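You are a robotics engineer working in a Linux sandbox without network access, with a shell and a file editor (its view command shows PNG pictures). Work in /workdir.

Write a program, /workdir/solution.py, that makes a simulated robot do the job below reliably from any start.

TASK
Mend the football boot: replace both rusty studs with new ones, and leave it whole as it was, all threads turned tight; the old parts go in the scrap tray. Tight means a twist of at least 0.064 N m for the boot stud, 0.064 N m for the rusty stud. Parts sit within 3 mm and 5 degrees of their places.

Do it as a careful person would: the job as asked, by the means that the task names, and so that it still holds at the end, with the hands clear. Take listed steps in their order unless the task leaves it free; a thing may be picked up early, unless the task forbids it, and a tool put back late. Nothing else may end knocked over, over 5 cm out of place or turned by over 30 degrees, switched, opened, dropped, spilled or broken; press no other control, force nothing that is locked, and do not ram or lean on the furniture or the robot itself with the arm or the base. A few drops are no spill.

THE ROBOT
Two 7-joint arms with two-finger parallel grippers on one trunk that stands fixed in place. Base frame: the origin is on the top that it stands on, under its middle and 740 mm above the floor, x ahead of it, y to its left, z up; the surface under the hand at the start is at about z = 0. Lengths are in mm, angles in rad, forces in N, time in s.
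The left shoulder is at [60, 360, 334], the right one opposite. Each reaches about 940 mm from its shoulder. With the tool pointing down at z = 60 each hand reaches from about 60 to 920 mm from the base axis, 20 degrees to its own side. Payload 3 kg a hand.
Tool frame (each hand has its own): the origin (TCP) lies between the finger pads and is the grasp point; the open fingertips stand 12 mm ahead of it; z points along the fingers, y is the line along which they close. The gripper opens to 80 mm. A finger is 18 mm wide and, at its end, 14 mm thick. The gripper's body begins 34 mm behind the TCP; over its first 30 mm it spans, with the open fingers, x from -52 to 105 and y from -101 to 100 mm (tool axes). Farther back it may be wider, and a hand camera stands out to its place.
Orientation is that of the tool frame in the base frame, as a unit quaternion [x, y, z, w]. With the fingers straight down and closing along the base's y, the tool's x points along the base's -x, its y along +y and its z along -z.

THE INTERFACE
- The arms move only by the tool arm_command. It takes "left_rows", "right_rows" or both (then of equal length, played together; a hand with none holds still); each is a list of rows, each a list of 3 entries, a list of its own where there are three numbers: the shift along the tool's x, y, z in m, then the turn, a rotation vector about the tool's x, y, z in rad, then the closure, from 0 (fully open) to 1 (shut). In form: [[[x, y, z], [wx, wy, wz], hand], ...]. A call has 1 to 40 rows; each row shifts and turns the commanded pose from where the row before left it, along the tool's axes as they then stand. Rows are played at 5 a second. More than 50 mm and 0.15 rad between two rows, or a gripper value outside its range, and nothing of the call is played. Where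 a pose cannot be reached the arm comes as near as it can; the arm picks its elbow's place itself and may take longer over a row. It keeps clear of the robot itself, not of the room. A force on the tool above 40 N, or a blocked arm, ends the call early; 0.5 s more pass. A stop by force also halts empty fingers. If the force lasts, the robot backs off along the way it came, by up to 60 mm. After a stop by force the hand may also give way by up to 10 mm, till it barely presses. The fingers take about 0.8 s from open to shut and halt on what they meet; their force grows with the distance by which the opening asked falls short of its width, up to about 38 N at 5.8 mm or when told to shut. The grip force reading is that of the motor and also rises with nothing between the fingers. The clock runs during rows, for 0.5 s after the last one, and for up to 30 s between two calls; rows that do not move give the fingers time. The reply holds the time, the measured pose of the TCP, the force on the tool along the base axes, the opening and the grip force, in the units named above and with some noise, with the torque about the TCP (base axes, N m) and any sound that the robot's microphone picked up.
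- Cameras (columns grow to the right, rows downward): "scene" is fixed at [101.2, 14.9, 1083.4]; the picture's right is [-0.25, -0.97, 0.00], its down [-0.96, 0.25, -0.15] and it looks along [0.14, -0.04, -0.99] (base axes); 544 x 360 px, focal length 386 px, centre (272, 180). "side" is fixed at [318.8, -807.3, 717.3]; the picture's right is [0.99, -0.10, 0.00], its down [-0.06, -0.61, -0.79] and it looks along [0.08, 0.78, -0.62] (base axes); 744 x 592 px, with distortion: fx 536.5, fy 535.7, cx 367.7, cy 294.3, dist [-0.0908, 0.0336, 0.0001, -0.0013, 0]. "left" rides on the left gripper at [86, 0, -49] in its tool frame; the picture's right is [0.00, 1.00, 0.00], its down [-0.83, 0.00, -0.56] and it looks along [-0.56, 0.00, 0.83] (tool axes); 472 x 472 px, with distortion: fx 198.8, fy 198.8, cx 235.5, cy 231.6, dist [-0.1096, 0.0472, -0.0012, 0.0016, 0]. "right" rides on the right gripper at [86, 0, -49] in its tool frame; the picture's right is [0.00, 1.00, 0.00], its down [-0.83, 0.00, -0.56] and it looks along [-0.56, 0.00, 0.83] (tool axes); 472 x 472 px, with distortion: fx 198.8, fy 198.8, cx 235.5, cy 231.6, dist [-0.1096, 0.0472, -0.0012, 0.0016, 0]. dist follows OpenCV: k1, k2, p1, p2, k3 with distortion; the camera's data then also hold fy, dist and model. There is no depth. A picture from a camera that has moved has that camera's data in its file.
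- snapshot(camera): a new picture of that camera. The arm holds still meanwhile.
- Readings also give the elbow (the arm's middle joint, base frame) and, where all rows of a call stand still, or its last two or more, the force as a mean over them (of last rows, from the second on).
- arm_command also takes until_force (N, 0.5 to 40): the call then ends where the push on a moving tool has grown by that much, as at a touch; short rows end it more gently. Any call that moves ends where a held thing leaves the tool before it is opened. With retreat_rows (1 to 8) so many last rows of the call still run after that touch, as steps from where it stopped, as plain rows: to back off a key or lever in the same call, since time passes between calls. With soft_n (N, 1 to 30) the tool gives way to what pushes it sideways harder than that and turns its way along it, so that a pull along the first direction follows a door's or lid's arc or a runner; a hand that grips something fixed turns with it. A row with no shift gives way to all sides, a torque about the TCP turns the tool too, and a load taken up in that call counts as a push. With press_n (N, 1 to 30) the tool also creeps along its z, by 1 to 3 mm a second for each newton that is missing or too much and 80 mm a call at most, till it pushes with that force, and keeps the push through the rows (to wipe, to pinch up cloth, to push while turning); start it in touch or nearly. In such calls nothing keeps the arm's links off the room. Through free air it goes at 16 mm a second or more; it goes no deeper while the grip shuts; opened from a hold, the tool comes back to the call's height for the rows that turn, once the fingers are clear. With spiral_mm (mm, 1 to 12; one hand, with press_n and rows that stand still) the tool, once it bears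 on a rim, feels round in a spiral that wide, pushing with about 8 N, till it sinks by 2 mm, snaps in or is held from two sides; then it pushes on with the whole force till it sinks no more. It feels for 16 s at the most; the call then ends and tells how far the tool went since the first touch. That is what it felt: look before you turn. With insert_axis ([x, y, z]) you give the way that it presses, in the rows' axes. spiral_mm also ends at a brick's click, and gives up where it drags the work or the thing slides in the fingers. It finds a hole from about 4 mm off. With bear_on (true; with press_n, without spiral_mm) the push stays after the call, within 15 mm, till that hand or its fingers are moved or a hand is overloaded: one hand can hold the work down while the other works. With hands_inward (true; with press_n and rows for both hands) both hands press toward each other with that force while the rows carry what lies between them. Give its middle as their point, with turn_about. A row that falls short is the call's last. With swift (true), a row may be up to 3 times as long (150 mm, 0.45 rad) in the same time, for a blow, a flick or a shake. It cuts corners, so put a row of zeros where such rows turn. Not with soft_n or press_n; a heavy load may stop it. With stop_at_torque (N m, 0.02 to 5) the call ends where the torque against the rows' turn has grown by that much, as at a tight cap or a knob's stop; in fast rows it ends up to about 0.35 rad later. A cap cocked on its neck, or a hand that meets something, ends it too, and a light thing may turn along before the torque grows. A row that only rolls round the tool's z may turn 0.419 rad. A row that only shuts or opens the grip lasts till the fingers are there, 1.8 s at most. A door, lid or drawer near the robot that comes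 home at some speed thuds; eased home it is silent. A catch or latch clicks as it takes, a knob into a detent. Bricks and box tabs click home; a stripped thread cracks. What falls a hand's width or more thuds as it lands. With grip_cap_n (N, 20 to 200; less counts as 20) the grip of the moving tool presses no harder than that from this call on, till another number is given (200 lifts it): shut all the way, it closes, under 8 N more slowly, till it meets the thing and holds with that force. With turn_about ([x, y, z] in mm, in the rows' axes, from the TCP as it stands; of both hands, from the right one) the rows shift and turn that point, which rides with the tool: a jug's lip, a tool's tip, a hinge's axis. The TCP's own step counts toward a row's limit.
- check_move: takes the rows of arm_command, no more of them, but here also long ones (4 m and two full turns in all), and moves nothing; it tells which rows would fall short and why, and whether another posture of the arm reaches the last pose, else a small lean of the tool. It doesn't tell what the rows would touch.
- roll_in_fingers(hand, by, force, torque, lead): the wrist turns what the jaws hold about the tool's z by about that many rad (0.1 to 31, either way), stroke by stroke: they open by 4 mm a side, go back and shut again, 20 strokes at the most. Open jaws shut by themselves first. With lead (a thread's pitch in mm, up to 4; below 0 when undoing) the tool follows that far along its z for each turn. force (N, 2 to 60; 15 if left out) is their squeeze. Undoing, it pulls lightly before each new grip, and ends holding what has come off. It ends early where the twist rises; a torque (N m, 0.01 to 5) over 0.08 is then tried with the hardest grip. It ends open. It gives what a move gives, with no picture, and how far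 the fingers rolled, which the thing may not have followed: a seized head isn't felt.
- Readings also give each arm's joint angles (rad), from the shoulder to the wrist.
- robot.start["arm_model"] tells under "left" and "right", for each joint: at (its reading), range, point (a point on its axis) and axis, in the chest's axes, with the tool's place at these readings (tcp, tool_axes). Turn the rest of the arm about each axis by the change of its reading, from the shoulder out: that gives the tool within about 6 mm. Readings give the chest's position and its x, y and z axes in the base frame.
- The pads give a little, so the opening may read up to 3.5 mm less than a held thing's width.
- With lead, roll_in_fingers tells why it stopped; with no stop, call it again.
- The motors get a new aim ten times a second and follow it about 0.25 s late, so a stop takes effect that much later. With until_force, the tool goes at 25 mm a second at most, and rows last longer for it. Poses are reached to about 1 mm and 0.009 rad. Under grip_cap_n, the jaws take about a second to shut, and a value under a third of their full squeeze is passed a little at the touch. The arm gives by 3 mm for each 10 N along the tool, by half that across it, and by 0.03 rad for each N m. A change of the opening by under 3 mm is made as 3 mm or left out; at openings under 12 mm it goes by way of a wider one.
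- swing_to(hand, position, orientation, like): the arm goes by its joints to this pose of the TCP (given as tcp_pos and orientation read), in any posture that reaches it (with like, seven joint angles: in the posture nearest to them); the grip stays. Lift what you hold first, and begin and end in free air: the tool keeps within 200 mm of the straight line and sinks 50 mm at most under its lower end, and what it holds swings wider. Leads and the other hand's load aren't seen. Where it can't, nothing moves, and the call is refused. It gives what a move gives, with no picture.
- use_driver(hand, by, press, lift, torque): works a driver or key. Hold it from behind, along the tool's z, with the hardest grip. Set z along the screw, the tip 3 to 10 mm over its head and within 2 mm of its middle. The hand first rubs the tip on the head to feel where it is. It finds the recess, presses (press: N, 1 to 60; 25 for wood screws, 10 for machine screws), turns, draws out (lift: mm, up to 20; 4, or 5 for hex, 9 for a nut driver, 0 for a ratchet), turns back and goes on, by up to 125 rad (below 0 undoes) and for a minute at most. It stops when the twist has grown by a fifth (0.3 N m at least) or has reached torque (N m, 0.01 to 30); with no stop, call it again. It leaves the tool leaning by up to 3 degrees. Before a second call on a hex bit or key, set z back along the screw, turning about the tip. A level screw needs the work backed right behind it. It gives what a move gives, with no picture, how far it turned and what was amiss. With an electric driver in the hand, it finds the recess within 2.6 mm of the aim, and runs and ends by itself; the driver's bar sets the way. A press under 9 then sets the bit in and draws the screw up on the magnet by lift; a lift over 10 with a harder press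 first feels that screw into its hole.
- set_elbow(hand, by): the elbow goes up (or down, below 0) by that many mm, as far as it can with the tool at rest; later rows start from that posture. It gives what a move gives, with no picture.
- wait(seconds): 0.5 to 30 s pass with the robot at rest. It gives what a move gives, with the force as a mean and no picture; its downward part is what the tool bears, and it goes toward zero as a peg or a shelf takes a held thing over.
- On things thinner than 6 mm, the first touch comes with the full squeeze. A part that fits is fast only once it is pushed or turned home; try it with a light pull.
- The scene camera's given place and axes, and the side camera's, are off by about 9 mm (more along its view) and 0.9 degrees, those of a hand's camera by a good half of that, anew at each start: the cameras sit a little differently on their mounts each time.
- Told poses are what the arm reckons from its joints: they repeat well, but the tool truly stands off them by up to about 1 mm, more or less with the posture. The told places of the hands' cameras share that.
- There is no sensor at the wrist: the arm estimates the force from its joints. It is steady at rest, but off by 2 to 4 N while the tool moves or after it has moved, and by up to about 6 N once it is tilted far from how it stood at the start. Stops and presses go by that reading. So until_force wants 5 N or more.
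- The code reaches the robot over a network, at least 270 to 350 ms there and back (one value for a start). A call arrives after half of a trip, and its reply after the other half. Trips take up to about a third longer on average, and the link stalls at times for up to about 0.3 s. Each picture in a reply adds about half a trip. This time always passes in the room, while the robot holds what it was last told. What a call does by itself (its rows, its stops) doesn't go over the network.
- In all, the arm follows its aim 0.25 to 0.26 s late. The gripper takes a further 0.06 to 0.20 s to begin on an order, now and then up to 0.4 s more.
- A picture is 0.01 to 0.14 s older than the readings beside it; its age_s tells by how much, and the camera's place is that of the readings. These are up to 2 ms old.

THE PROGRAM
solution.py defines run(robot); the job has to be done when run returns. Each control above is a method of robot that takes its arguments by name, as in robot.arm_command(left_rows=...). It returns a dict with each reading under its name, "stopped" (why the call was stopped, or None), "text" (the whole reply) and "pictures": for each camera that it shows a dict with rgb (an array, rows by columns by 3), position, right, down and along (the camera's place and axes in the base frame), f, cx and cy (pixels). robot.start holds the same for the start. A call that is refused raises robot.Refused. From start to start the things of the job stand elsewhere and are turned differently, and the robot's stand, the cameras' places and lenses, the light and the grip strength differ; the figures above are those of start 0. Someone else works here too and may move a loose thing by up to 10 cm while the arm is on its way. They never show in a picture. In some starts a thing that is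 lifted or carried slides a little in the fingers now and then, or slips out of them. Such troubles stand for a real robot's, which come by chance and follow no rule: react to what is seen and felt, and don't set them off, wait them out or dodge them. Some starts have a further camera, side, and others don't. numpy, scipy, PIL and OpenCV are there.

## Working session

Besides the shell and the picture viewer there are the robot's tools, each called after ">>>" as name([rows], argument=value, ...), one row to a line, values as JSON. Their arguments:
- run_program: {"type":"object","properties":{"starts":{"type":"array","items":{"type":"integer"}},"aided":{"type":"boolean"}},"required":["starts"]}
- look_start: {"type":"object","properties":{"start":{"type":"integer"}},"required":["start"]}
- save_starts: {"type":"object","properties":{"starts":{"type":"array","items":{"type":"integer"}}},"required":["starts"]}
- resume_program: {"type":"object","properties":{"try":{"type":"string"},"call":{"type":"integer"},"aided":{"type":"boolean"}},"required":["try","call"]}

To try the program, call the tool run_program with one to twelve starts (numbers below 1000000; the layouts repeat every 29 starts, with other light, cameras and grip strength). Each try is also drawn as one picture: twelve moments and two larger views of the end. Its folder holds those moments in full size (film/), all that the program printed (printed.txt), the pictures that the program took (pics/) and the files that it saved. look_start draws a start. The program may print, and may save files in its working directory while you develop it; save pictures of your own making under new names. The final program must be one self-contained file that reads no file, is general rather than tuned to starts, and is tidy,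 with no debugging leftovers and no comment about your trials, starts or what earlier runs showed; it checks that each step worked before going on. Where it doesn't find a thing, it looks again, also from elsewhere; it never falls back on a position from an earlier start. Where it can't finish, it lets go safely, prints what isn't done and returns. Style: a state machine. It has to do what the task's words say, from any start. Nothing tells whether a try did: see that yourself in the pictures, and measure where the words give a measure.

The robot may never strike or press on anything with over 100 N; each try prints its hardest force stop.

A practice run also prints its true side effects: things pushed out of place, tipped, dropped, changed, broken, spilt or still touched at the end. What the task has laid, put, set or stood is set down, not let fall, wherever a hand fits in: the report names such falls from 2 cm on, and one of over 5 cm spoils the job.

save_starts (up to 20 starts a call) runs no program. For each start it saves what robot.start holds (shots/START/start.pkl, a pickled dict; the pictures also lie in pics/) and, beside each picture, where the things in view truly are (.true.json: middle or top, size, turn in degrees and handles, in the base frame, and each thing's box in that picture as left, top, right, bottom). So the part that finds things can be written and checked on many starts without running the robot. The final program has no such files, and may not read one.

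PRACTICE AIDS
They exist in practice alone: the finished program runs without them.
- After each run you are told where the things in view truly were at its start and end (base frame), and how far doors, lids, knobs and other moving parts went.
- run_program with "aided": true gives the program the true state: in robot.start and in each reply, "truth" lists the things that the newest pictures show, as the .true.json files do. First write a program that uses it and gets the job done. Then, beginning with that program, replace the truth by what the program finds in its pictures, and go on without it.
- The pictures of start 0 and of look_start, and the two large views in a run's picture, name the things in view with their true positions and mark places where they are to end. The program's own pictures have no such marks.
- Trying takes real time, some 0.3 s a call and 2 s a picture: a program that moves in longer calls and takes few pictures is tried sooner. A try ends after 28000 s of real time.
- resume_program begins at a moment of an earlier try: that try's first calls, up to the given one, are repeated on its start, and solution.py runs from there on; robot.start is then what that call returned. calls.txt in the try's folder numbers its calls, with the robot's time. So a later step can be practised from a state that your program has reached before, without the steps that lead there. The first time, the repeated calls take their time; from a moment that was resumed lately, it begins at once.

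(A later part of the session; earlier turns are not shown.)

```bash
cd /workdir; cat src/d_things.py src/h_studs.py
```

```text
# ---------------------------------------------------------------- the things of the job

# A stud's frame: the origin is in the middle of the face that bears on the boot, z points to its tip,
# and x to a corner of its hexagon.
THREAD, HEAD = 6.0, 19.0
MIDDLE = (HEAD - THREAD) / 2
FLATS, CORNERS, THREAD_RADIUS = 16.0, 18.5, 2.5

# The boot's frame: the origin is on the bench under its middle, x points to the heel.
SOLE_Z, SEAT_Z, PLATE_Z = 136.0, 143.2, 12.0
SEATS = np.array([(-74, -30), (-74, 30), (-18, -30), (-18, 31), (108, -20), (108, 20)], float)
BLOCK_SIZE, BLOCK_Z = 95.0, 16.0
TRAY_SIZE, TRAY_FLOOR_Z, TRAY_RIM_Z = (124.0, 94.0), 4.0, 28.0
LEAFLET_WIDTH, LEAFLET_DEPTH, LEAFLET_Z = 420.0, 193.0, 265.0


@dataclass
class Place:
    """Where a thing stands on the bench, and how it is turned."""
    pos: np.ndarray
    yaw: float

    @property
    def axes(self):
        return turn(2, self.yaw)

    def point(self, x, y, z=0.0):
        return self.pos + self.axes @ np.array([x, y, z], float)

    def prism(self, xs, ys, zs, radius=0.0):
        return prism(xs, ys, zs, radius, self.pos, self.axes)


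@dataclass(eq=False)
class Stud:
    pos: np.ndarray
    rot: np.ndarray
    rusty: bool = False

    @property
    def axis(self):
        return self.rot[:, 2]

    @property
    def middle(self):
        return self.pos + self.axis * MIDDLE

    def points(self):
        return self.pos + np.vstack(STUD_PARTS) @ self.rot.T

    def seen_from(self, pos, rot):
        return Stud((self.pos - pos) @ rot, rot.T @ self.rot, self.rusty)

    def prism(self):
        return prism((-9.3, 9.3), (-9.3, 9.3), (-THREAD, HEAD), 9.3, self.pos, self.rot)


@dataclass(eq=False)
class Seat:
    """A threaded hole of the sole. Its stud is "good", "rusty", "standing" loose in it, or "missing"."""
    pos: np.ndarray
    stud: str
    turned: float = 0.0
    felt: list = field(default_factory=list)       # where the fingers have found its axis

    @property
    def height(self):
        return {"missing": 0, "standing": THREAD + HEAD}.get(self.stud, HEAD + 1)

    def prism(self):
        return post(self.pos, CORNERS / 2, SEAT_Z + self.height)


def boot_prisms(boot, slack=0.0):
    """Sole, toe cap, instep and heel, which are drawn generously and lose the slack all round;
    then the strap, and the stand's post and plate."""
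    parts = [(-138, 25, 42, 104, SOLE_Z + 1), (-120, 35, 50, 104, SOLE_Z + 1), (-125, 25, 45, 86, 105),
             (-80, 25, 40, 70, 87), (-30, 139, 40, 42, SOLE_Z + 1)]
    return [boot.prism((front + slack, back - slack), (slack - half, half - slack), zs, half - slack)
            for front, back, half, *zs in parts] + [
        boot.prism((26, 54), (-48, 48), (0, SOLE_Z + 3)), boot.prism((50, 115), (-25, 25), (0, 60), 20),
        boot.prism((-56, 136), (-57, 57), (0, PLATE_Z))]


def block_prisms(block):
    half = BLOCK_SIZE / 2
    return [block.prism((-half, half), (-half, half), (0, BLOCK_Z))]


def tray_floor(tray):
    a, b = np.array(TRAY_SIZE) / 2
    return tray.prism((-a, a), (-b, b), (-TRAY_FLOOR_Z, TRAY_FLOOR_Z))


def tray_prisms(tray, slack=0.0):
    """The tray's walls, which are drawn generously and lose some of the slack on the outside."""
    thick = 9 - 0.7 * slack
    a, b = np.array(TRAY_SIZE) / 2 - 5 + thick
    return [tray.prism(xs, ys, (0, TRAY_RIM_Z)) for s in (-1, 1) for xs, ys in (
        (sorted((s * a, s * (a - thick))), (-b, b)), ((-a, a), sorted((s * b, s * (b - thick)))))]


def leaflet_prisms(leaflet):
    """The leaflet's place is the middle of its lower edge; it leans back along x."""
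    half = LEAFLET_WIDTH / 2 + 15
    slope = leaflet.axes @ turn(1, -np.arctan2(LEAFLET_Z, LEAFLET_DEPTH))
    return [prism((-5, np.hypot(LEAFLET_Z, LEAFLET_DEPTH) + 5), (-half, half), (-200, 12), 0, leaflet.pos, slope)]


def wall_prisms(back, front, right, left):
    """The arms stay over the bench, since a wall may stand at any of its edges but the one behind the robot."""
    wide, high = (-2000, 2000), (0, 2000)
    return [prism((front, 2000), wide, high), prism((-2000, min(back, -330)), wide, high),
            prism(wide, (left, 2000), high), prism(wide, (-2000, right), high)]


# ---------------------------------------------------------------- grasps and views

CAMERA_AT = np.array([86.0, 0.0, -49.0])
TIP_AHEAD, FINGER_HALF, FLOOR_GAP = 12.0, 9.0, 1.3
FULL_OPENING, FITTING_TILT = 80.0, 12.0
YAWS = np.radians(np.arange(0, 360, 15))


def ways_out(rot):
    """Upward directions in which a thing slides out from between the fingers."""
    level = unit(np.cross(rot[:, 1], UP))
    return tuple(np.cos(a) * UP + np.sin(a) * level for a in np.radians((0, 30, -30, 60, -60)))


def finger_depth(rot):
    """How far under the TCP the fingers reach."""
    return TIP_AHEAD * -rot[2, 2] + FINGER_HALF * abs(rot[2, 0])


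def low_grasp(point, rot, along):
    """The TCP's place at which the pads take a point at their given x, the fingers reaching just under it."""
    height = finger_depth(rot) - (FLATS / 2 - FLOOR_GAP)
    return point - along * rot[:, 0] + (height + along * rot[2, 0]) / rot[2, 2] * rot[:, 2]


def room_between(goals, prisms):
    """For each grasp, how far the prisms stay from the space through which the fingers shut."""
    space = grid((-FINGER_HALF, 0, FINGER_HALF), np.linspace(-0.5, 0.5, 17), (0, TIP_AHEAD))
    return Room.gap(prisms, np.array([goal.pos + (space * [1, goal.opening, 1]) @ goal.rot.T for goal in goals]), 0)


def fitting_grasps(stud):
    """The grasp of a lying stud by its hexagon that leaves the thread free and has the camera over its tip."""
    rot = tool_axes(bearing(stud.axis), -FITTING_TILT)
    return [Goal(low_grasp(stud.pos, rot, 0.8 - FINGER_HALF), rot, ways_out=ways_out(rot))]


def fetching_grasps(stud, room):
    """Any grasps by which a loose stud can be taken elsewhere. Across its hexagon is best; where room is
    short the hand stands off to a side, and a finger sweeps the stud to the middle."""
    def grasp(yaw, tilt, aside, along):
        rot = tool_axes(yaw, tilt)
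        endwise = abs(rot[:, 1] @ stud.axis)
        pos = low_grasp(stud.pos + 5.5 * stud.axis, rot, along - np.clip(FINGER_HALF * rot[2, 0], -4.2, 4.2))
        cost = (1.5 * endwise + 3 * endwise * np.sqrt(max(1 - endwise ** 2, 0))
                + abs(tilt) / 40 + abs(aside) / 12 + abs(along) / 4)
        opening = min(28 + 8 * endwise + 1.8 * abs(aside), FULL_OPENING)
        return Goal(pos + aside * rot[:, 1], rot, cost, opening, ways_out(rot))

    def room_to_leave(goals):
        pos, rot, opening, ways = (np.array([getattr(goal, name) for goal in goals])
                                   for name in ("pos", "rot", "opening", "ways_out"))
        return np.max([room.tool_room(pos + 2 * STEP * way, rot, opening) for way in ways.swapaxes(0, 1)], 0)

    random = np.random.default_rng(0)
    low, high = (-np.pi, -48, -27, -2), (np.pi, 60, 27, 2)
    samples, found = random.uniform(low, high, (1500, 4)), []
    samples[::2, 2] = 0
    for count in range(6):
        goals = np.array([grasp(*sample) for sample in samples])
        gaps = np.minimum(room.goal_room(goals), room_between(goals, room.prisms))
        best = np.argsort(-gaps)[:max(200, (gaps > 0).sum())]
        gaps = np.minimum(gaps[best], room_to_leave(goals[best]))
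        found += list(goals[best[gaps > 0]])
        if len(found) > 250:
            break
        best = samples[best[np.argsort(-gaps)[:150 // (count + 1)]]]
        spread = np.array([0.1, 4, 4, 0.7]) * 0.8 ** count
        samples = (random.choice(best, 750) + random.normal(0, spread, (750, 4))).clip(low, high)
    return found


def clearing_grasps(middle, seats):
    """Wide grasps of a stray stud on the sole that have no seat between the fingers."""
    goals = []
    for yaw, tilt, along, opening in product(YAWS, (0, -15, 15, 30), (0, -3, 3, -6, 6), (46.0, 36.0)):
        rot = tool_axes(yaw, tilt)
        pos = low_grasp(middle + 3 * UP, rot, along)
        goals.append(Goal(pos, rot, abs(tilt) / 20 + abs(along) / 3 + (46 - opening) / 8, opening))
    return [goal for goal, gap in zip(goals, room_between(goals, [seat.prism() for seat in seats])) if gap > 1]


def top_grasps(seat, height):
    """Grasps of the stud in a seat from above, with room to turn it."""
    return [Goal(seat + height * UP, tool_axes(yaw), opening=26.0, sweep=1.1) for yaw in YAWS]


def standing_poses(held, seat):
    """Poses that stand a stud, given in the tool frame, on its thread over a seat."""
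    goals = []
    for yaw in YAWS:
        rot = Rotation.align_vectors([UP], [held.axis])[0].as_matrix()
        rot = turn(2, yaw) @ rot
        goals.append(Goal(seat + THREAD * UP - rot @ held.pos, rot, opening=27.0, standoff=36.0))
    return goals


def tray_poses(held, tray, taken):
    """Poses that set a stud, held from above, down in the tray, away from those that lie there."""
    goals = []
    for x, y, yaw, tilt in product((-28, 0, 28), (-12, 0, 12), YAWS[::2], (0, 20, -20)):
        rot, spot = tool_axes(yaw, tilt), tray.point(x, y, TRAY_FLOOR_Z)
        lowest = max(-(held.points() @ rot[2]).min(), TIP_AHEAD + 3)
        crowded = sum(np.clip(50 - norm(spot - other), 0, None) / 8 for other in taken) + (x == 0)
        goals.append(Goal(spot + lowest * UP, rot, abs(tilt) / 20 + abs(y) / 30 + crowded, 26.0))
    return goals


def overlooks(x, y, z):
    """Poses with the hand camera at this place, looking straight down."""
    rots = [(tool_axes(yaw, 34), abs(yaw - np.pi) / 2) for yaw in YAWS[6:19:2]]
    return [Goal(np.array([x, y, z]) - rot @ CAMERA_AT, rot, cost, FULL_OPENING, standoff=0) for rot, cost in rots]


def looks_at(target, prisms, distances):
    """Poses from which the hand camera has a clear view of the target, a little beyond the fingers."""
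    goals = []
    slants = (0, 15, 30, 45, -15, -45)
    for (rank, distance), yaw, slant, tilt in product(enumerate(distances), YAWS[::2], slants, (30, 10, -5)):
        sight = turn(2, yaw) @ turn(1, np.radians(slant)) @ UP
        ray = target + np.arange(25, distance, 12)[:, None] * sight
        if all(p.distance(ray).min() > 8 for p in prisms):
            rot = tool_axes(yaw, tilt - slant)
            cost = 0.7 * rank + abs(slant) / 25 + (30 - tilt) / 50
            goals.append(Goal(target + distance * sight - rot @ CAMERA_AT, rot, cost, standoff=0))
    return goals




# ---------------------------------------------------------------- finding studs

def rings(corners, *radii_and_heights):
    angles = (np.arange(corners) + 0.5) * 2 * np.pi / corners
    return np.array([radius * heading(a) + z * UP for radius, z in radii_and_heights for a in angles])


# Points whose hulls are a stud's hexagon, cone and thread, as they look.
STUD_PARTS = [rings(6, (9.2, 0), (9.2, 9)), rings(12, (7.4, 9), (6.3, 14.5), (4, HEAD)),
              rings(8, (THREAD_RADIUS, -THREAD), (THREAD_RADIUS, 0))]


def lying(middle, angle):
    rot = np.column_stack([heading(angle + np.pi / 2), UP, heading(angle)])
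    return Stud(middle - rot[:, 2] * MIDDLE, rot)


def on_tip(middle, angle):
    return Stud(middle + UP * MIDDLE, tool_axes(angle))


def upright(middle, angle):
    return Stud(middle - UP * MIDDLE, turn(2, angle))


def in_sight(view, point, prisms, margin):
    """Whether the line of sight to a point passes all prisms and both arms."""
    sight = view.pos - point
    ray = point + np.arange(14, norm(sight) - 60, 8)[:, None] * unit(sight)
    arms = [norm(ray[:, None] - link_balls(hand, view.q[hand])) - LINK_BALLS[:, 4] for hand in HANDS]
    return (view.sample(view.unhidden(), view.project(point[None]))[0] > 0.9
            and all(gap.min(initial=np.inf) > margin for gap in arms + [p.distance(ray) for p in prisms + ROBOT_FIXED]))


def rust_on(views, seat):
    """How much rust the pictures show over a seat, from 0 to 1."""
    points = seat + rings(6, (3, 6), (3, 12))
    seen = [view.sample(view.unhidden(), view.project(points)) for view in views]
    like = [view.sample(view.likeness("brown"), view.project(points)) for view in views]
    return np.sum(np.multiply(seen, like)) / (np.sum(seen) + 1e-6)


def rust_in(view, tray):
    """The places of the rusty studs in the tray. A speck of twice a stud's size counts for two."""
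    xs, ys = (np.arange(4 - side / 2, side / 2 - 4) for side in TRAY_SIZE)
    points = (tray.pos + grid(xs, ys, (TRAY_FLOOR_Z + 10,)) @ tray.axes.T).reshape(len(xs), len(ys), 3)
    rust = view.sample(view.likeness("brown") * view.unhidden(), view.project(points)) > 0.5
    pieces, count = ndimage.label(ndimage.binary_opening(rust, iterations=3))
    pieces = [points[pieces == number + 1] * [1, 1, 0] for number in range(count)]
    return [piece.mean(0) for piece in pieces for least in (90, 360) if len(piece) > least]


def specks(view, rusty, floor_at):
    """The middles of the specks of rust or of steel in a picture that are as large as a stud."""
    points = map_points(FLATS / 2)
    image = view.sample(view.likeness("brown" if rusty else "steel"), view.project(points))
    pieces, _ = ndimage.label(ndimage.binary_opening(image > 0.5, np.ones((3, 3))))
    for number, box in enumerate(ndimage.find_objects(pieces), 1):
        piece = points[box][pieces[box] == number]
        if max(pieces[box].shape) * MAP_CELL < 55 and 130 < len(piece) * MAP_CELL ** 2 < 1000:
            middle = piece.mean(0)
            yield middle + (view.pos - middle) * floor_at(middle) / (view.pos - middle)[2]


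def stud_spots(views, rusty, prisms, floor_at):
    """Where loose studs seem to be; those on which the pictures agree best come first."""
    def shows(view, point):
        return norm(view.pos - point) < 650 and in_sight(view, point, prisms, 2)

    found = [(view, middle) for view in views for middle in specks(view, rusty, floor_at) if shows(view, middle)]
    found.sort(key=lambda pair: norm(pair[0].pos - pair[1]))
    spots = []
    for _, middle in found:
        if all(norm(middle - spot) > 18 for _, spot in spots):
            agreeing = sum(norm(other - middle) < 18 for _, other in found)
            spots.append((agreeing / (0.5 + sum(shows(view, middle) for view in views)), middle))
    return [spot for _, spot in sorted(spots, key=lambda pair: -pair[0])]


def hole_shows(views, seat):
    """Whether the pictures show a seat's dark hole within its pale rim."""
    middles = seat + grid((-2, 0, 2), (-2, 0, 2), (0,))[:, None]
    total, weight = 0.0, 0.1
    for view in views:
        rim, hole = (view.project(middles + rings(8, (radius, 0))) for radius in (7.5, 1))
        seen = view.sample(view.unhidden(), rim).min()
        total += seen * (view.sample(view.light, rim).min(1) - view.sample(view.light, hole).mean(1)).max()
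        weight += seen
    return total / weight > 0.5


def marks_on_sole(view, boot, seats):
    """For each pixel, how far it stands out from the sole or its strap, and whether it should show either bare."""
    def outline(points):
        return view.project(points).astype(np.int32)

    def level(places):
        return np.array([boot.point(x, y, SOLE_Z) for x, y in places])

    grounds = cv2.fillPoly(np.zeros(view.light.shape, np.uint8), [outline(level(sole_outline(-5)))], 1)
    parts = [(level(grid((24, 55), (-50, 50))), 0), (level(grid((32, 47), (-36, 36))), 2)] + [
        (seat.pos + rings(12, (14, SOLE_Z - SEAT_Z), (13, seat.height / 2), (7, seat.height)), 0) for seat in seats]
    for points, ground in parts:
        cv2.fillConvexPoly(grounds, cv2.convexHull(outline(points)), ground)
    grounds[view.unhidden() == 0] = 0
    colour, odd = cv2.medianBlur(view.colour.astype(np.float32), 3), np.zeros(grounds.shape, np.float32)
    for ground in (grounds == 1, grounds == 2) * 3:
        plain = ground * (1.001 - odd)
        apart = colour - blurred(colour * plain[..., None], 20) / (blurred(plain, 20)[..., None] + 1e-6)
        apart = np.maximum(norm(apart[..., :2]) / 0.08, np.abs(apart[..., 2]) / 0.19)
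        odd[ground] = np.clip(apart - 0.5, 0, 1)[ground]
    return np.dstack([odd, (grounds > 0).astype(np.float32)])


def stray_on_sole(views, boot, seats):
    """The rough middle of a loose stud on the sole; None if there is none. Steel mirrors the sole, so a mark that
    is only a ring counts as filled, and thin marks are shadows."""
    xs, ys = np.arange(-145, 146), np.arange(-55, 56)
    points = (boot.pos + grid(xs, ys, (SOLE_Z + FLATS / 2,)) @ boot.axes.T).reshape(len(xs), len(ys), 3)
    marks = np.zeros((len(xs), len(ys), 2))
    for view in views:
        trust = np.clip(150 / norm(points - view.pos), 0, 1)[..., None] ** 2
        marks += trust * view.sample(marks_on_sole(view, boot, seats), view.project(points))
    blobs = marks[..., 0] / (marks[..., 1] + 0.2)
    for change, size in ((cv2.MORPH_OPEN, 3), (cv2.MORPH_CLOSE, 13), (cv2.MORPH_OPEN, 9)):
        blobs = cv2.morphologyEx(blobs, change, cv2.getStructuringElement(cv2.MORPH_ELLIPSE, (size, size)))
    scores = blurred(blobs, 6)
    return points.reshape(-1, 3)[scores.argmax()] if scores.max() > 0.24 else None


class Patch:
    """A picture's part round a point, as if looked at straight, and how far it stands out from the ground there."""
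    SIZE, CELL = 200, 0.25

    def __init__(self, view, middle, colour=None):
        sight = unit(middle - view.pos)
        right = unit(np.cross(view.axes[:, 1], sight))
        self.eye, self.axes = view.pos, np.column_stack([right, np.cross(sight, right), sight])
        self.focal = norm(middle - view.pos) / self.CELL
        cells = np.moveaxis(np.indices((self.SIZE, self.SIZE))[::-1], 0, -1) - self.SIZE / 2
        pixels = view.project(middle + self.CELL * cells @ self.axes[:, :2].T)
        self.colour, self.seen = view.sample(view.colour, pixels), view.sample(view.unhidden(), pixels) > 0.9
        if colour:
            self.odd = view.sample(view.likeness(colour), pixels)
        else:
            apart = self.colour - (np.median(self.colour[self.seen], 0) if self.seen.any() else 0)
            apart = np.maximum(norm(apart[..., :2]) / 0.24, apart[..., 2] / 0.5)
            self.odd = np.minimum(np.clip(apart - 0.5, 0, 1), 1 - view.sample(view.likeness("bench"), pixels) ** 2)

    def outline(self, stud):
        mask = np.zeros(self.odd.shape, np.uint8)
        for part in STUD_PARTS:
            seen = (stud.pos + part @ stud.rot.T - self.eye) @ self.axes
            pixels = seen[:, :2] / seen[:, 2:] * self.focal + self.SIZE / 2
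            cv2.fillConvexPoly(mask, cv2.convexHull((pixels * 8).astype(np.int32)), 1, shift=3)
        return mask

    def match(self, stud):
        """From 0 to 1: how well the stud's outline parts what stands out from what does not."""
        inside = self.outline(stud)
        rim = cv2.dilate(inside, np.ones((25, 25), np.uint8)) - inside
        return cv2.mean(self.odd, inside * self.seen)[0] - cv2.mean(self.odd, rim * self.seen)[0]

    def fit(self, stance, middle, angles):
        """The stud of this stance that matches best, moved on the level from the given middle, and its match."""
        def placed(x):
            return stance(middle + [x[0], x[1], 0], x[2] / 10)

        def climb(start, tolerance):
            simplex = np.vstack([start, start + 12 * tolerance * np.eye(3)])
            return optimize.minimize(lambda x: -self.match(placed(x)), start, method="Nelder-Mead",
                                     options=dict(initial_simplex=simplex, xatol=tolerance, fatol=1))

        rough = min((climb(np.array([0, 0, 10 * angle]), 0.3) for angle in angles), key=lambda result: result.fun)
        best = climb(rough.x, 0.06)
        stud = placed(best.x)
        stud.rusty = bool(cv2.mean(self.colour, self.outline(stud))[0] > 0.12)
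        return stud, -best.fun


def fit_loose(view, middle, floor):
    """The loose stud near a point, and how well it matches the picture."""
    patch = Patch(view, middle)
    return max(patch.fit(lying, np.array([*middle[:2], floor + FLATS / 2]), YAWS[::3]),
               patch.fit(on_tip, np.array([*middle[:2], floor + HEAD - MIDDLE]), (0, 0.5)), key=lambda fit: fit[1])


def slide_in_fingers(view, held):
    """How far a stud that is held from the side has slid, in the tool frame, and how clearly the picture tells.
    Its cone is darker than its even, flat tip and than the rim of its hexagon."""
    pos, rot = view.pose
    ways = np.array([unit(np.cross(held.axis, [0, 1, 0])), [0, 1, 0]])
    slides = grid(np.arange(-12, 12.1, 0.25), np.arange(-2, 2.1, 0.5)) @ ways

    def light(radius, height, half_deg):
        """Along an arc round the stud, on the side toward the camera."""
        angles = np.radians(np.arange(-half_deg, half_deg + 1, 15))
        arc = held.pos + height * held.axis - radius * np.column_stack([np.cos(angles), np.sin(angles)]) @ ways
        return view.sample(view.light, view.project(pos + (slides[:, None] + arc) @ rot.T))

    tip = light(3.2, HEAD, 120)
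    contrasts = (tip - light(5.2, 17.5, 120), tip.mean(1, keepdims=True) - light(6.6, 13, 90),
                 light(8.2, 8.7, 75) - light(6.9, 11.5, 75))
    scores = np.mean([np.tanh(3 * contrast).mean(1) for contrast in contrasts], 0)
    scores -= 2 * np.hstack([light(1.5, HEAD, 180), tip]).std(1)
    return slides[scores.argmax()], scores.max()
```

```bash
cd /workdir; cat src/i_job.py | head -260
```

```text
# ---------------------------------------------------------------- the job

MOST_STEPS, MOST_TROUBLES, MOST_SEARCHES, MOST_CLEARINGS = 180, 20, 6, 5
RUSTY_COUNT = 2
GOOD_MATCH = 0.6
PITCH, TIGHT = 0.8, 0.17                    # mm in a turn, N m
FULL_TURNS = 28.0                           # rad that a stud turns at least before it is home
GRIP_HEIGHT, TRAVEL = 14.5, 4.3             # the TCP over the seat of a tight stud; how much higher a loose one stands
OVERLOOKS = [((340, 260, 420), (170, 100, 420), (450, 60, 420)),
             ((280, 440, 420), (130, 190, 400), (320, 10, 440), (520, 330, 440))]
UNEXPLORED = [prism((170, 2000), (-2000, 2000), (0, LEAFLET_Z))] + wall_prisms(-330, 760, -700, 700)


class Job:
    """The state machine. Each state is a method that does a step, checks it and returns the next state."""

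    def __init__(self, robot):
        self.robot, self.body, self.mounts = robot, Body(robot), {}
        self.boot = self.tray = self.block = None
        self.surroundings, self.seats = [], []
        self.loose, self.searches = [], 0                     # the studs seen from close by
        self.spots = {True: [], False: []}                    # where rusty and new ones seem to be, seen from afar
        self.doubted = False                                  # whether the last pick was put off for another look
        self.stray, self.clearings = None, 0                  # where a loose stud lies on the sole
        self.scrap, self.written_off = [], 0                  # rusty studs in the tray, and not to be found
        self.hand = self.held = None                          # the held stud is given in the tool frame
        self.seat = self.door = None                          # the seat worked on, and the one to hand on from

    # ------------------------------------------------------------ what is where

    def fixed(self, slack=0.0):
        return boot_prisms(self.boot, slack) + self.surroundings

    def prisms(self, *without, slack=0.0):
        if not self.boot:
            return UNEXPLORED
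        return self.fixed(slack) + tray_prisms(self.tray, slack) + [
            thing.prism() for thing in self.seats + self.loose if thing not in without]

    def seats_with(self, stud):
        return [seat for seat in self.seats if seat.stud == stud]

    def astray(self):
        """How many rusty studs are neither on the boot nor in the tray."""
        return max(RUSTY_COUNT - len(self.seats_with("rusty")) - len(self.scrap) - self.written_off, 0)

    def in_tray(self, point):
        return tray_floor(self.tray).distance(point * [1, 1, 0]) < 0

    def floor_at(self, point):
        """The height of what a loose thing at this place lies on."""
        low = np.array([point[0], point[1], 1.0])
        bases = [(boot_prisms(self.boot)[-1], PLATE_Z), (tray_floor(self.tray), TRAY_FLOOR_Z)]
        bases += [(block_prisms(self.block)[0], BLOCK_Z)] if self.block else []
        return max([top for base, top in bases if base.distance(low) < 0], default=0.0)

    def look(self, hand):
        picture = self.robot.snapshot(camera=hand)["pictures"][hand]
        view = View(picture, hand, self.body.pose(hand), self.body.width(hand), {h: self.body.q(h) for h in HANDS})
        view.remount(self.mounts.get(hand, np.zeros(4)))
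        return view

    def go_near(self, goals, without=(), hands=HANDS, short=0):
        self.body.withdraw()
        return self.body.go_near(self.body.plan(goals, self.prisms(*without), hands), short)

    def look_at(self, target, distances, hands=HANDS):
        hand, _ = self.go_near(looks_at(target, self.prisms() + ROBOT_FIXED, distances), hands=hands)
        return self.look(hand)

    def look_at_boot(self, places, distances):
        """Pictures of those places in the boot's frame that a camera can get to see."""
        views = []
        for place in places:
            try:
                views.append(self.look_at(self.boot.point(*place), distances))
            except NoWay:
                continue
        return views

    def look_round(self, places):
        """Pictures from high over the bench, each hand taking its own side."""
        views = []
        for hand, place in product(HANDS, places):
            try:
                self.go_near(overlooks(*place * MIRROR[other_hand(hand)]), hands=[hand])
            except NoWay:
                continue
            views.append(self.look(hand))
        return views

    def look_into_tray(self, hands=HANDS):
        """Finds the tray again, and the rusty studs in it."""
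        for distances in ((240, 300, 360), (420, 360), (200, 260)):
            view = self.look_at(self.tray.pos + TRAY_RIM_Z * UP, distances, hands)
            tray, score = find_tray([view])
            if score > 0.35:
                moved, self.tray = norm(tray.pos - self.tray.pos) > 25, tray
                if score > 0.45 and not moved:
                    self.scrap = rust_in(view, tray)
                    return
        raise Trouble("the scrap tray is not to be seen")

    def note_spots(self, views):
        hiding = [p for p in self.prisms(*self.loose) if p.centre[2] > BLOCK_Z / 2]
        self.spots = {rusty: [spot for spot in stud_spots(views, rusty, hiding, self.floor_at)
                              if not (rusty and self.in_tray(spot))] for rusty in self.spots}

    def move_seat(self, seat, place):
        """Takes a better measure of a seat's place, which tells of its neighbours' and the boot's as well."""
        shift = (place - seat.pos) * [1, 1, 0]
        for other in [other for other in self.seats if norm(other.pos - seat.pos) < 100]:
            other.pos = other.pos + shift
        places, middle = np.array([other.pos for other in self.seats]) * [1, 1, 0], SEATS.mean(0)
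        self.boot = Place(places.mean(0), bearing((SEATS[:, 0] - middle[0]) @ places))
        self.boot.pos = self.boot.point(*-middle)

    # ------------------------------------------------------------ the states

    def survey(self):
        """Finds the boot, the tray and all that is in the way."""
        views = []
        for places in OVERLOOKS:
            views += self.look_round(places)
            for hand in HANDS:
                own = [view for view in views if view.hand == hand]
                if own:
                    self.mounts[hand], _ = find_mount(own[:3])
            for view in views:
                view.remount(self.mounts[view.hand])
            (boot, boot_score), (tray, tray_score) = find_boot(views), find_tray(views)
            places = [boot.point(x, y, SEAT_Z) for x, y in SEATS]
            rust = [rust_on(views, place) for place in places]
            least = sorted(rust)[-RUSTY_COUNT]
            if boot_score > 0.35 and tray_score > 0.35 and least > 0.4:
                break
        else:
            raise Trouble("the boot with its rusty studs and the scrap tray are not to be seen")
        (block, block_score), (leaflet, leaflet_score) = find_block(views), find_leaflet(views)
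        self.boot, self.tray, self.block = boot, tray, block if block_score > 0.5 else None
        self.surroundings = (wall_prisms(*find_bench(views)) + (block_prisms(block) if self.block else [])
                             + (leaflet_prisms(leaflet) if leaflet_score > 0.5 else []))
        self.seats = [Seat(place, "rusty" if share >= least else "good") for place, share in zip(places, rust)]
        self.note_spots(views)
        return self.choose

    def choose(self):
        """Old studs out first, then new ones in. A new stud is stood in the seat that is easiest to get at,
        and handed on from there as long as another seat is empty."""
        missing, standing = self.seats_with("missing"), self.seats_with("standing")
        if self.astray():
            return self.pick
        if self.seats_with("rusty"):
            self.seat = self.seats_with("rusty")[0]
            return self.unscrew
        if standing:
            self.seat = standing[0]
            return self.unscrew if missing and self.seat is self.door else self.tighten
        return self.pick if missing else self.check

    def unscrew(self):
        """Takes the stud out of a seat, with the hand that can best carry it on."""
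        seat, body = self.seat, self.body
        rusty = seat.stud == "rusty"
        held = Stud(np.array([0, 0, 12.0]), tool_axes(0), rusty)
        target = (self.seats_with("missing") + [seat])[0]
        goals = tray_poses(held, self.tray, self.scrap) if rusty else top_grasps(target.pos, 20)
        onward = {hand: min([12.0] + [way.cost for way in body.plan(goals, self.prisms(target), [hand])])
                  for hand in HANDS}
        height, was = GRIP_HEIGHT + (0 if rusty else 1.5), seat.pos
        hand, goal = self.go_near(top_grasps(seat.pos, height), [seat], onward, short=2)
        if rusty and not self.centre_on(hand, seat):
            seat.stud = "missing"
            return self.search
        self.close_in(hand, seat.pos - was)
        for _ in range(6):
            if "come off" in self.turn_stud(hand, seat, by=-25, lead=-PITCH / 2):
                body.grip(hand, 0)
                if body.rise(hand):
                    break
                body.grip(hand, goal.opening)
            body.move_to(hand, seat.pos + (height + 0.5) * UP)
        else:
            raise Trouble("the stud does not come off")
        self.hand, self.held, seat.stud = hand, held, "missing"
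        body.back_out(hand)
        return self.discard if rusty else self.insert

    def centre_on(self, hand, seat):
        """Measures a seat's place by its rusty stud; tells whether that is there. A hand camera judges best
        across the fingers, so it looks from two sides."""
        pos, rot = self.body.pose(hand)
        middle, views = seat.pos + MIDDLE * UP, []
        for roll in (-0.8, 0.8):
            self.body.glide(hand, [(pos, rot @ turn(2, roll))], BRISK)
            views.append(self.look(hand))
        self.body.glide(hand, [(pos, rot)], BRISK)
        fits = [Patch(view, middle, "brown").fit(upright, middle, (0, 0.5)) for view in views]
        if min(match for _, match in fits) < GOOD_MATCH:
            if rust_on(views, seat.pos) > 0.3:
                raise Trouble("the rusty stud is not to be made out")
            return False
        across = np.array([unit(np.cross(stud.middle - view.pos, UP)) for (stud, _), view in zip(fits, views)])
        offsets = [line @ (stud.pos - seat.pos) for line, (stud, _) in zip(across, fits)]
        self.move_seat(seat, seat.pos + np.append(np.linalg.solve(across[:, :2], offsets), 0))
        return True

    def close_in(self, hand, shift, within=2.5):
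        """Goes the last steps of an approach, which put the open fingers round a stud."""
        if not self.body.feel_along(hand, self.body.amend(hand, shift), GENTLE, 8, within):
            raise Trouble("the fingers do not get round the stud")

    def turn_stud(self, hand, seat, **options):
        """Rolls the stud in a seat. In a long roll the hand settles on the seat's axis."""
        stopped = self.body.roll(hand, **options) or ""
        rolled = self.body.readings["fingers rolled"]
        if self.body.width(hand) < EMPTY:
            seat.stud = "rusty" if seat.stud == "rusty" else "missing"
            raise Trouble("there is no stud between the fingers")
        seat.turned += rolled
        if abs(rolled) > 10 and not stopped:
            seat.felt.append(self.body.pose(hand)[0])
            self.move_seat(seat, np.mean(seat.felt, 0))
        return stopped

    def discard(self):
        """Sets the rusty stud down in the tray."""
        hand, body = self.hand, self.body
        for _ in range(4):
            try:
                _, goal = self.go_near(tray_poses(self.held, self.tray, self.scrap), hands=[hand], short=4)
            except NoWay:
                return self.set_down
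            tray, score = find_tray([self.look(hand)])
            unmoved = norm(tray.pos - self.tray.pos) < 18 and abs(np.sin(tray.yaw - self.tray.yaw)) < 0.3
            if score > 0.3 and unmoved and self.lower(hand, goal, 14):
                self.scrap.append(body.pose(hand)[0] * [1, 1, 0])
                self.let_go(goal.opening)
                return self.choose
            self.look_into_tray([hand])
        raise Trouble("the rusty stud cannot be set down in the tray")

    def lower(self, hand, goal, within):
        """Lowers what the hand holds till it touches; tells whether that is where it should be."""
        body = self.body
        if body.feel_along(hand, body.ahead(hand, body.way_back[hand][:0:-1]), GENTLE, 8):
            body.feel_along(hand, [(goal.pos - 8 * UP, goal.rot)], TOUCHING, 6)
        return norm(body.pose(hand)[0] - goal.pos) < within

    def let_go(self, opening):
        self.body.grip(self.hand, max(opening, self.body.width(self.hand) + 8))
        self.held = None
        self.body.back_out(self.hand)

    def search(self):
        """Looks for loose studs again, each time from elsewhere."""
        self.loose = []
        if self.astray():
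```

```bash
cd /workdir; cat src/i_job.py | tail -n +261; cat src/z_run.py; cat tmp/g1.py
```

```text
            self.look_into_tray()
        views = self.look_round(OVERLOOKS[self.searches % 2])
        self.searches += 1
        if self.searches > 1:
            views += self.look_at_boot(((-100, 0), (-90, 90), (70, 90), (70, -90), (-90, -90)), (260, 320))
        tray, score = find_tray(views)
        if score > 0.35 and norm(tray.pos - self.tray.pos) > 15:
            self.tray = tray
        self.note_spots(views)
        return self.look_over_sole

    def look_over_sole(self):
        """Sees whether a stud that should stand in a seat is gone, and whether one has come to lie on the sole."""
        views = self.look_at_boot([(x, 0, SOLE_Z) for x in (-75, 0, 90)], (150, 200, 260))
        for seat in self.seats_with("standing"):
            if hole_shows(views, seat.pos):
                seat.stud = "missing"
        self.stray = stray_on_sole(views, self.boot, self.seats)
        return self.choose if self.stray is None or self.clearings >= MOST_CLEARINGS else self.clear_sole

    def clear_sole(self):
        """Takes the stray stud off the sole. That slopes, so the fingers feel their way down to it."""
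        body = self.body
        self.clearings += 1
        hand, _ = self.go_near(clearing_grasps(self.stray, self.seats), short=2)
        self.close_in(hand, np.zeros(3), 5)
        body.move_to(hand, body.pose(hand)[0] - 12 * UP, TOUCHING, 6)
        body.grip(hand, 0)
        self.hand, self.held = hand, Stud(np.array([-MIDDLE, 0, 4]), turn(1, np.pi / 2), self.astray() > 0)
        body.back_out(hand)
        return self.discard if self.held.rusty else self.set_down

    def inspect(self, spot, rusty):
        """Looks at a place from close by and notes the loose studs round it."""
        view = self.look_at(spot, (140, 180, 230, 290))
        near = [speck for speck in specks(view, rusty, self.floor_at) if norm(speck - spot) < 130]
        self.loose = [stud for stud in self.loose if norm(stud.middle - spot) > 18]
        for point in [spot] + near:
            if all(norm(point - stud.middle) > 15 for stud in self.loose) and in_sight(view, point, self.fixed(), 0):
                stud, match = fit_loose(view, point, self.floor_at(point))
                if match > GOOD_MATCH and not (stud.rusty and self.in_tray(point)):
                    self.loose.append(stud)
        for spots in self.spots.values():
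            spots[:] = [other for other in spots if all(norm(other - stud.middle) > 18 for stud in self.loose)]

    def wanted_studs(self):
        rusty = self.astray() > 0
        needed = self.astray() or len(self.seats_with("missing"))
        while self.spots[rusty] and sum(stud.rusty == rusty for stud in self.loose) < needed:
            try:
                self.inspect(self.spots[rusty].pop(0), rusty)
            except NoWay:
                continue
        return [stud for stud in self.loose if stud.rusty == rusty]

    def grasps(self, studs):
        """Approaches to loose studs: to fit one at once or, where that is not easy, to fetch it.
        If there is no other way, the hand feels its way down close along the boot or the tray."""
        self.body.withdraw()
        found = []
        for stud in [stud for stud in studs if not stud.rusty and abs(stud.axis[2]) < 0.5]:
            goals, prisms = noted(fitting_grasps(stud), (stud, True)), self.prisms(stud)
            if room_between(goals, prisms).min() > 0:
                found += self.body.plan(goals, prisms)
        for slack in (0.0, 4.0, 5.5) if all(approach.cost > 3.5 for approach in found) else ():
            for stud in studs:
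                prisms = self.prisms(stud, slack=slack)
                goals = [goal for hand in HANDS for goal in fetching_grasps(stud, Room(hand, prisms, PARKED[0]))]
                found += self.body.plan(noted(goals, (stud, False)), prisms, dict.fromkeys(HANDS, 2.0))
            if found:
                break
        return sorted(found, key=lambda approach: approach.cost)

    def pick(self):
        """Takes up a loose stud."""
        body, studs = self.body, self.wanted_studs()
        try:
            hand, goal = body.go_near(self.grasps(studs), short=2)
        except NoWay:
            return self.search if self.searches < MOST_SEARCHES else self.give_up
        stud, fitting = goal.note
        view, shift = self.look(hand), np.zeros(3)
        if in_sight(view, stud.middle, self.fixed(), 0):
            again, match = fit_loose(view, stud.middle, self.floor_at(stud.middle))
            if match > 0.5 and norm(again.middle - stud.middle) < 6:
                shift = goal.rot[:, 1] * (goal.rot[:, 1] @ (again.middle - stud.middle))
            elif not self.doubted:
                self.doubted = True
                self.inspect(stud.middle, stud.rusty)
                return self.choose
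        self.doubted = False
        self.loose.remove(stud)
        self.spots[stud.rusty].insert(0, stud.middle)
        self.close_in(hand, shift, 2.5 if fitting else 6.5)
        width = body.grip(hand, 0)
        self.hand, self.held = hand, stud.seen_from(*body.pose(hand))
        self.held.pos[1] = -MIDDLE * self.held.axis[1]
        body.back_out(hand)
        self.spots[stud.rusty].pop(0)
        self.searches = 0
        if fitting and width < CORNERS + 0.5:
            return self.insert
        return self.discard if stud.rusty else self.set_down

    def give_up(self):
        """Goes on without a rusty stud that is not to be had. Without a new one the work ends."""
        if not self.astray():
            return None
        self.written_off, self.searches = self.written_off + self.astray(), 0
        return self.choose

    def set_down(self):
        """Lays the held stud on an open part of the bench, where it is easy to take up again."""
        hand, prisms = self.hand, self.prisms()
        spots = grid(np.arange(200, 561, 40), np.arange(-560, 561, 40), (0,))
        high = np.min([p.distance(spots + 60 * UP) for p in prisms + ROBOT_FIXED if p.centre[2] > 20], 0)
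        low = np.min([p.distance(spots) for p in prisms], 0)
        merit = np.minimum(high, 190) + np.minimum(low, 100) - norm(spots - [330, 0, 0]) / 10
        goals = []
        for _ in range(4):
            spot = spots[merit.argmax()]
            merit[norm(spots - spot) < 120] = -np.inf
            middle, way = spot + FLATS / 2 * UP, norm(spot - self.body.pose(hand)[0])
            grasps = [goal for yaw in YAWS[::2] for goal in noted(fitting_grasps(lying(middle, yaw)), yaw)]
            holds = [hold for h in HANDS for hold in footholds(Room(h, prisms, PARKED[0]), grasps, PARKED[0], 12)]
            for yaw, tilt in product(YAWS, (-28, -FITTING_TILT, 0, 15, 30, 42)):
                rot = tool_axes(yaw, tilt)
                ease = [min([4.0] + [least for least, _, goal, _ in holds
                                     if np.cos(goal.note - bearing(rot @ self.held.axis) - off) > 0.95])
                        for off in (-0.5, 0, 0.5)]
                lowest = max(-(self.held.points() @ rot[2]).min(), finger_depth(rot))
                cost = np.mean(ease) + 5 * abs(rot[2] @ self.held.axis) + abs(tilt) / 100 + way / 500
                goals.append(Goal(spot + (lowest + FLOOR_GAP) * UP, rot, cost, 36.0))
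        _, goal = self.go_near(goals, hands=[hand], short=2)
        if not self.lower(hand, goal, 22):
            raise Trouble("something is in the way of setting the stud down")
        self.spots[self.held.rusty].insert(0, goal.pos * [1, 1, 0] + FLATS / 2 * UP)
        self.let_go(goal.opening)
        return self.choose

    def insert(self):
        """Stands the held stud in an empty seat. One that has slid far in the fingers needs a new aim."""
        hand, held = self.hand, self.held
        from_above = held.axis[2] < -0.7
        seats = [seat for seat in self.seats_with("missing") if not (from_above and seat is self.seat)] or [self.seat]
        for _ in range(3):
            goals = [goal for seat in seats for goal in noted(standing_poses(held, seat.pos), seat)]
            _, goal = self.go_near(goals, hands=[hand], short=2)
            slide, clearness = (0 * UP, 0) if from_above else slide_in_fingers(self.look(hand), held)
            if clearness > 0.25 and norm(slide) > 4.5:
                held.pos = held.pos + 0.9 * slide
                continue
            seat = goal.note
            seat.stud, seat.turned, self.door = "standing", 0.0, None if from_above else seat
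            if self.lower(hand, goal, 6) and self.feel_in(hand, goal):
                self.let_go(goal.opening)
                return self.choose
            seat.stud = "missing"
        raise Trouble("the stud does not go into its seat")

    def feel_in(self, hand, goal):
        """Feels for the hole with the stud's thread; tells whether it has sunk in, or holds against a light pull.
        One that sinks far has gone over the seat's edge."""
        body = self.body
        touched = body.pose(hand)[0]
        felt = body.play(hand, [STILL] * 3, press_n=6, spiral_mm=5, insert_axis=(-UP @ goal.rot).tolist()) or ""
        here = body.pose(hand)[0]
        body.amend(hand, (here - goal.pos) * [1, 1, 0])
        return "sank" in felt and here[2] > touched[2] - 4 or not body.move_to(hand, here + 8 * UP, TOUCHING, 6)

    def tighten(self):
        """Screws a standing stud home, till two rolls in a row end at the torque.
        One that jams on the way, or turns without end, is taken out again."""
        seat, body = self.seat, self.body

        def height():
            return GRIP_HEIGHT + max(TRAVEL - seat.turned * PITCH / (2 * np.pi), 0)

        hand, goal = self.go_near(top_grasps(seat.pos, height()), [seat], short=2)
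        self.close_in(hand, np.zeros(3))
        firm = 0
        while firm < 2 and seat.turned < 3 * FULL_TURNS:
            before = seat.turned
            stopped = self.turn_stud(hand, seat, by=25, lead=PITCH, torque=TIGHT)
            firm = firm + 1 if "torque" in stopped else 0
            if not firm and seat.turned - before < 1:
                raise Trouble(f"the stud cannot be turned: {stopped}")
            body.grip(hand, goal.opening)
            body.move_to(hand, seat.pos + height() * UP)
        body.back_out(hand)
        if firm < 2 or seat.turned < FULL_TURNS:
            return self.unscrew
        seat.stud = "good"
        return self.choose

    def check(self):
        """A last look: both rusty studs have to lie in the tray."""
        self.look_into_tray()
        return self.choose if self.astray() else None

    def recover(self):
        """After a trouble: gets the hands clear, and puts down what one of them still holds."""
        body = self.body
        if self.held and body.opening[self.hand] > 0:
            self.held = None
        for hand in HANDS:
            if 0 < body.opening[hand] < 24:
                body.grip(hand, 26)
        body.withdraw()
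        if self.held:
            return self.discard if self.held.rusty else self.set_down
        return self.look_over_sole if self.seats else self.survey

    def leave(self):
        """Puts down what is still held, and takes both arms away."""
        body = self.body
        if self.held and body.opening[self.hand] == 0:
            try:
                self.set_down()
            except Trouble:
                pos, rot = body.pose(self.hand)
                body.way_back[self.hand] = [(pos * [1, 1, 0], rot), (pos + 20 * UP, rot)]
                body.feel_along(self.hand, body.way_back[self.hand][:1], force=6)
                self.let_go(30)
        body.withdraw()
        for hand in HANDS:
            body.park(hand, self.prisms(), rests(hand, self.prisms())[0])

    def undone(self):
        if not self.seats:
            return ["the boot was not found, so no stud is replaced"]
        lacks = {"rusty": "a rusty stud is still on the boot", "missing": "a seat of the boot has no stud",
                 "standing": "a new stud is not tight"}
        lost = ["a rusty stud is not in the scrap tray"] * (self.astray() + self.written_off)
        return [lacks[seat.stud] for seat in self.seats if seat.stud != "good"] + lost


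def noted(goals, note):
    for goal in goals:
        goal.note = note
    return goals


def run(robot):
    job = Job(robot)
    state, troubles = job.survey, 0
    for _ in range(MOST_STEPS):
        try:
            state = state()
        except (Trouble, robot.Refused) as trouble:
            print(f"{state.__name__}: {trouble}")
            state, troubles = job.recover, troubles + 1
        if state is None or troubles > MOST_TROUBLES:
            break
    try:
        job.leave()
    except (Trouble, robot.Refused) as trouble:
        print(f"leave: {trouble}")
    for what in job.undone():
        print("Not done:", what)
import sys,glob,os,types
exec(''.join(open(f).read() for f in sorted(glob.glob('/workdir/%s/[a-y]_*.py'%sys.argv[1])))+open('/workdir/dev/log.py').read())
def jobat(d,state='pick'):
    for f in sorted(glob.glob(d+'/j*.pkl'),key=lambda f:int(f.split('/j')[-1][:-4])):
        a,b,s=_U(open(f,'rb')).load()
        if s==state: break
    job=Job.__new__(Job); job.__dict__.update(a)
    job.body=types.SimpleNamespace(withdraw=lambda:0,plan=lambda goals,prisms,hands=HANDS:ways_to(goals,prisms,hands if isinstance(hands,dict) else dict.fromkeys(hands,0.),{h:PARKED[0] for h in HANDS}))
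    return job
def show(name,job,st):
    job.loose=[st]; t0=time.time(); A=job.grasps([st])
    print(name,st.middle.round(),len(A),*(['c%.1f'%A[0].cost,A[0].room.hand[0],'fit' if A[0].goal.note[1] else 'fetch','o%.0f'%A[0].goal.opening,'end%.2f'%abs(A[0].goal.rot[:,1]@st.axis),'off',((A[0].goal.pos-st.middle)@A[0].goal.rot).round()] if A else []),'%.0fs'%(time.time()-t0),flush=True)
for d,m,yaw in (('054_start119',(186,-232,8),66),('054_start122',(247,81,20),53),('054_start150',(125,-35,8),-9),('054_start150',(138,-112,8),34),('054_start129',(141,-76,8),-10),('054_start95',(119,-114,8),96),('054_start102',(177,-94,8),-152)):
    show(d,jobat('runs/'+d),lying(np.array(m,float),np.radians(yaw-90)))
job=jobat('runs/054_start150'); show('tray case',job,lying(np.array([183,215,8.]),np.arctan2(.9,-.5)))
if sys.argv[1]=='src':
    job=jobat('runs/054_start102')
    for x,y,a in ((0,54,0),(0,56,0),(0,59,90),(0,59,-90),(69,0,90),(0,35,0),(48,33,45)):
        p=job.tray.point(x,y,8); p[2]+=job.floor_at(p); show('by tray %d %d %d'%(x,y,a),job,lying(p,job.tray.yaw+np.radians(a)))
```

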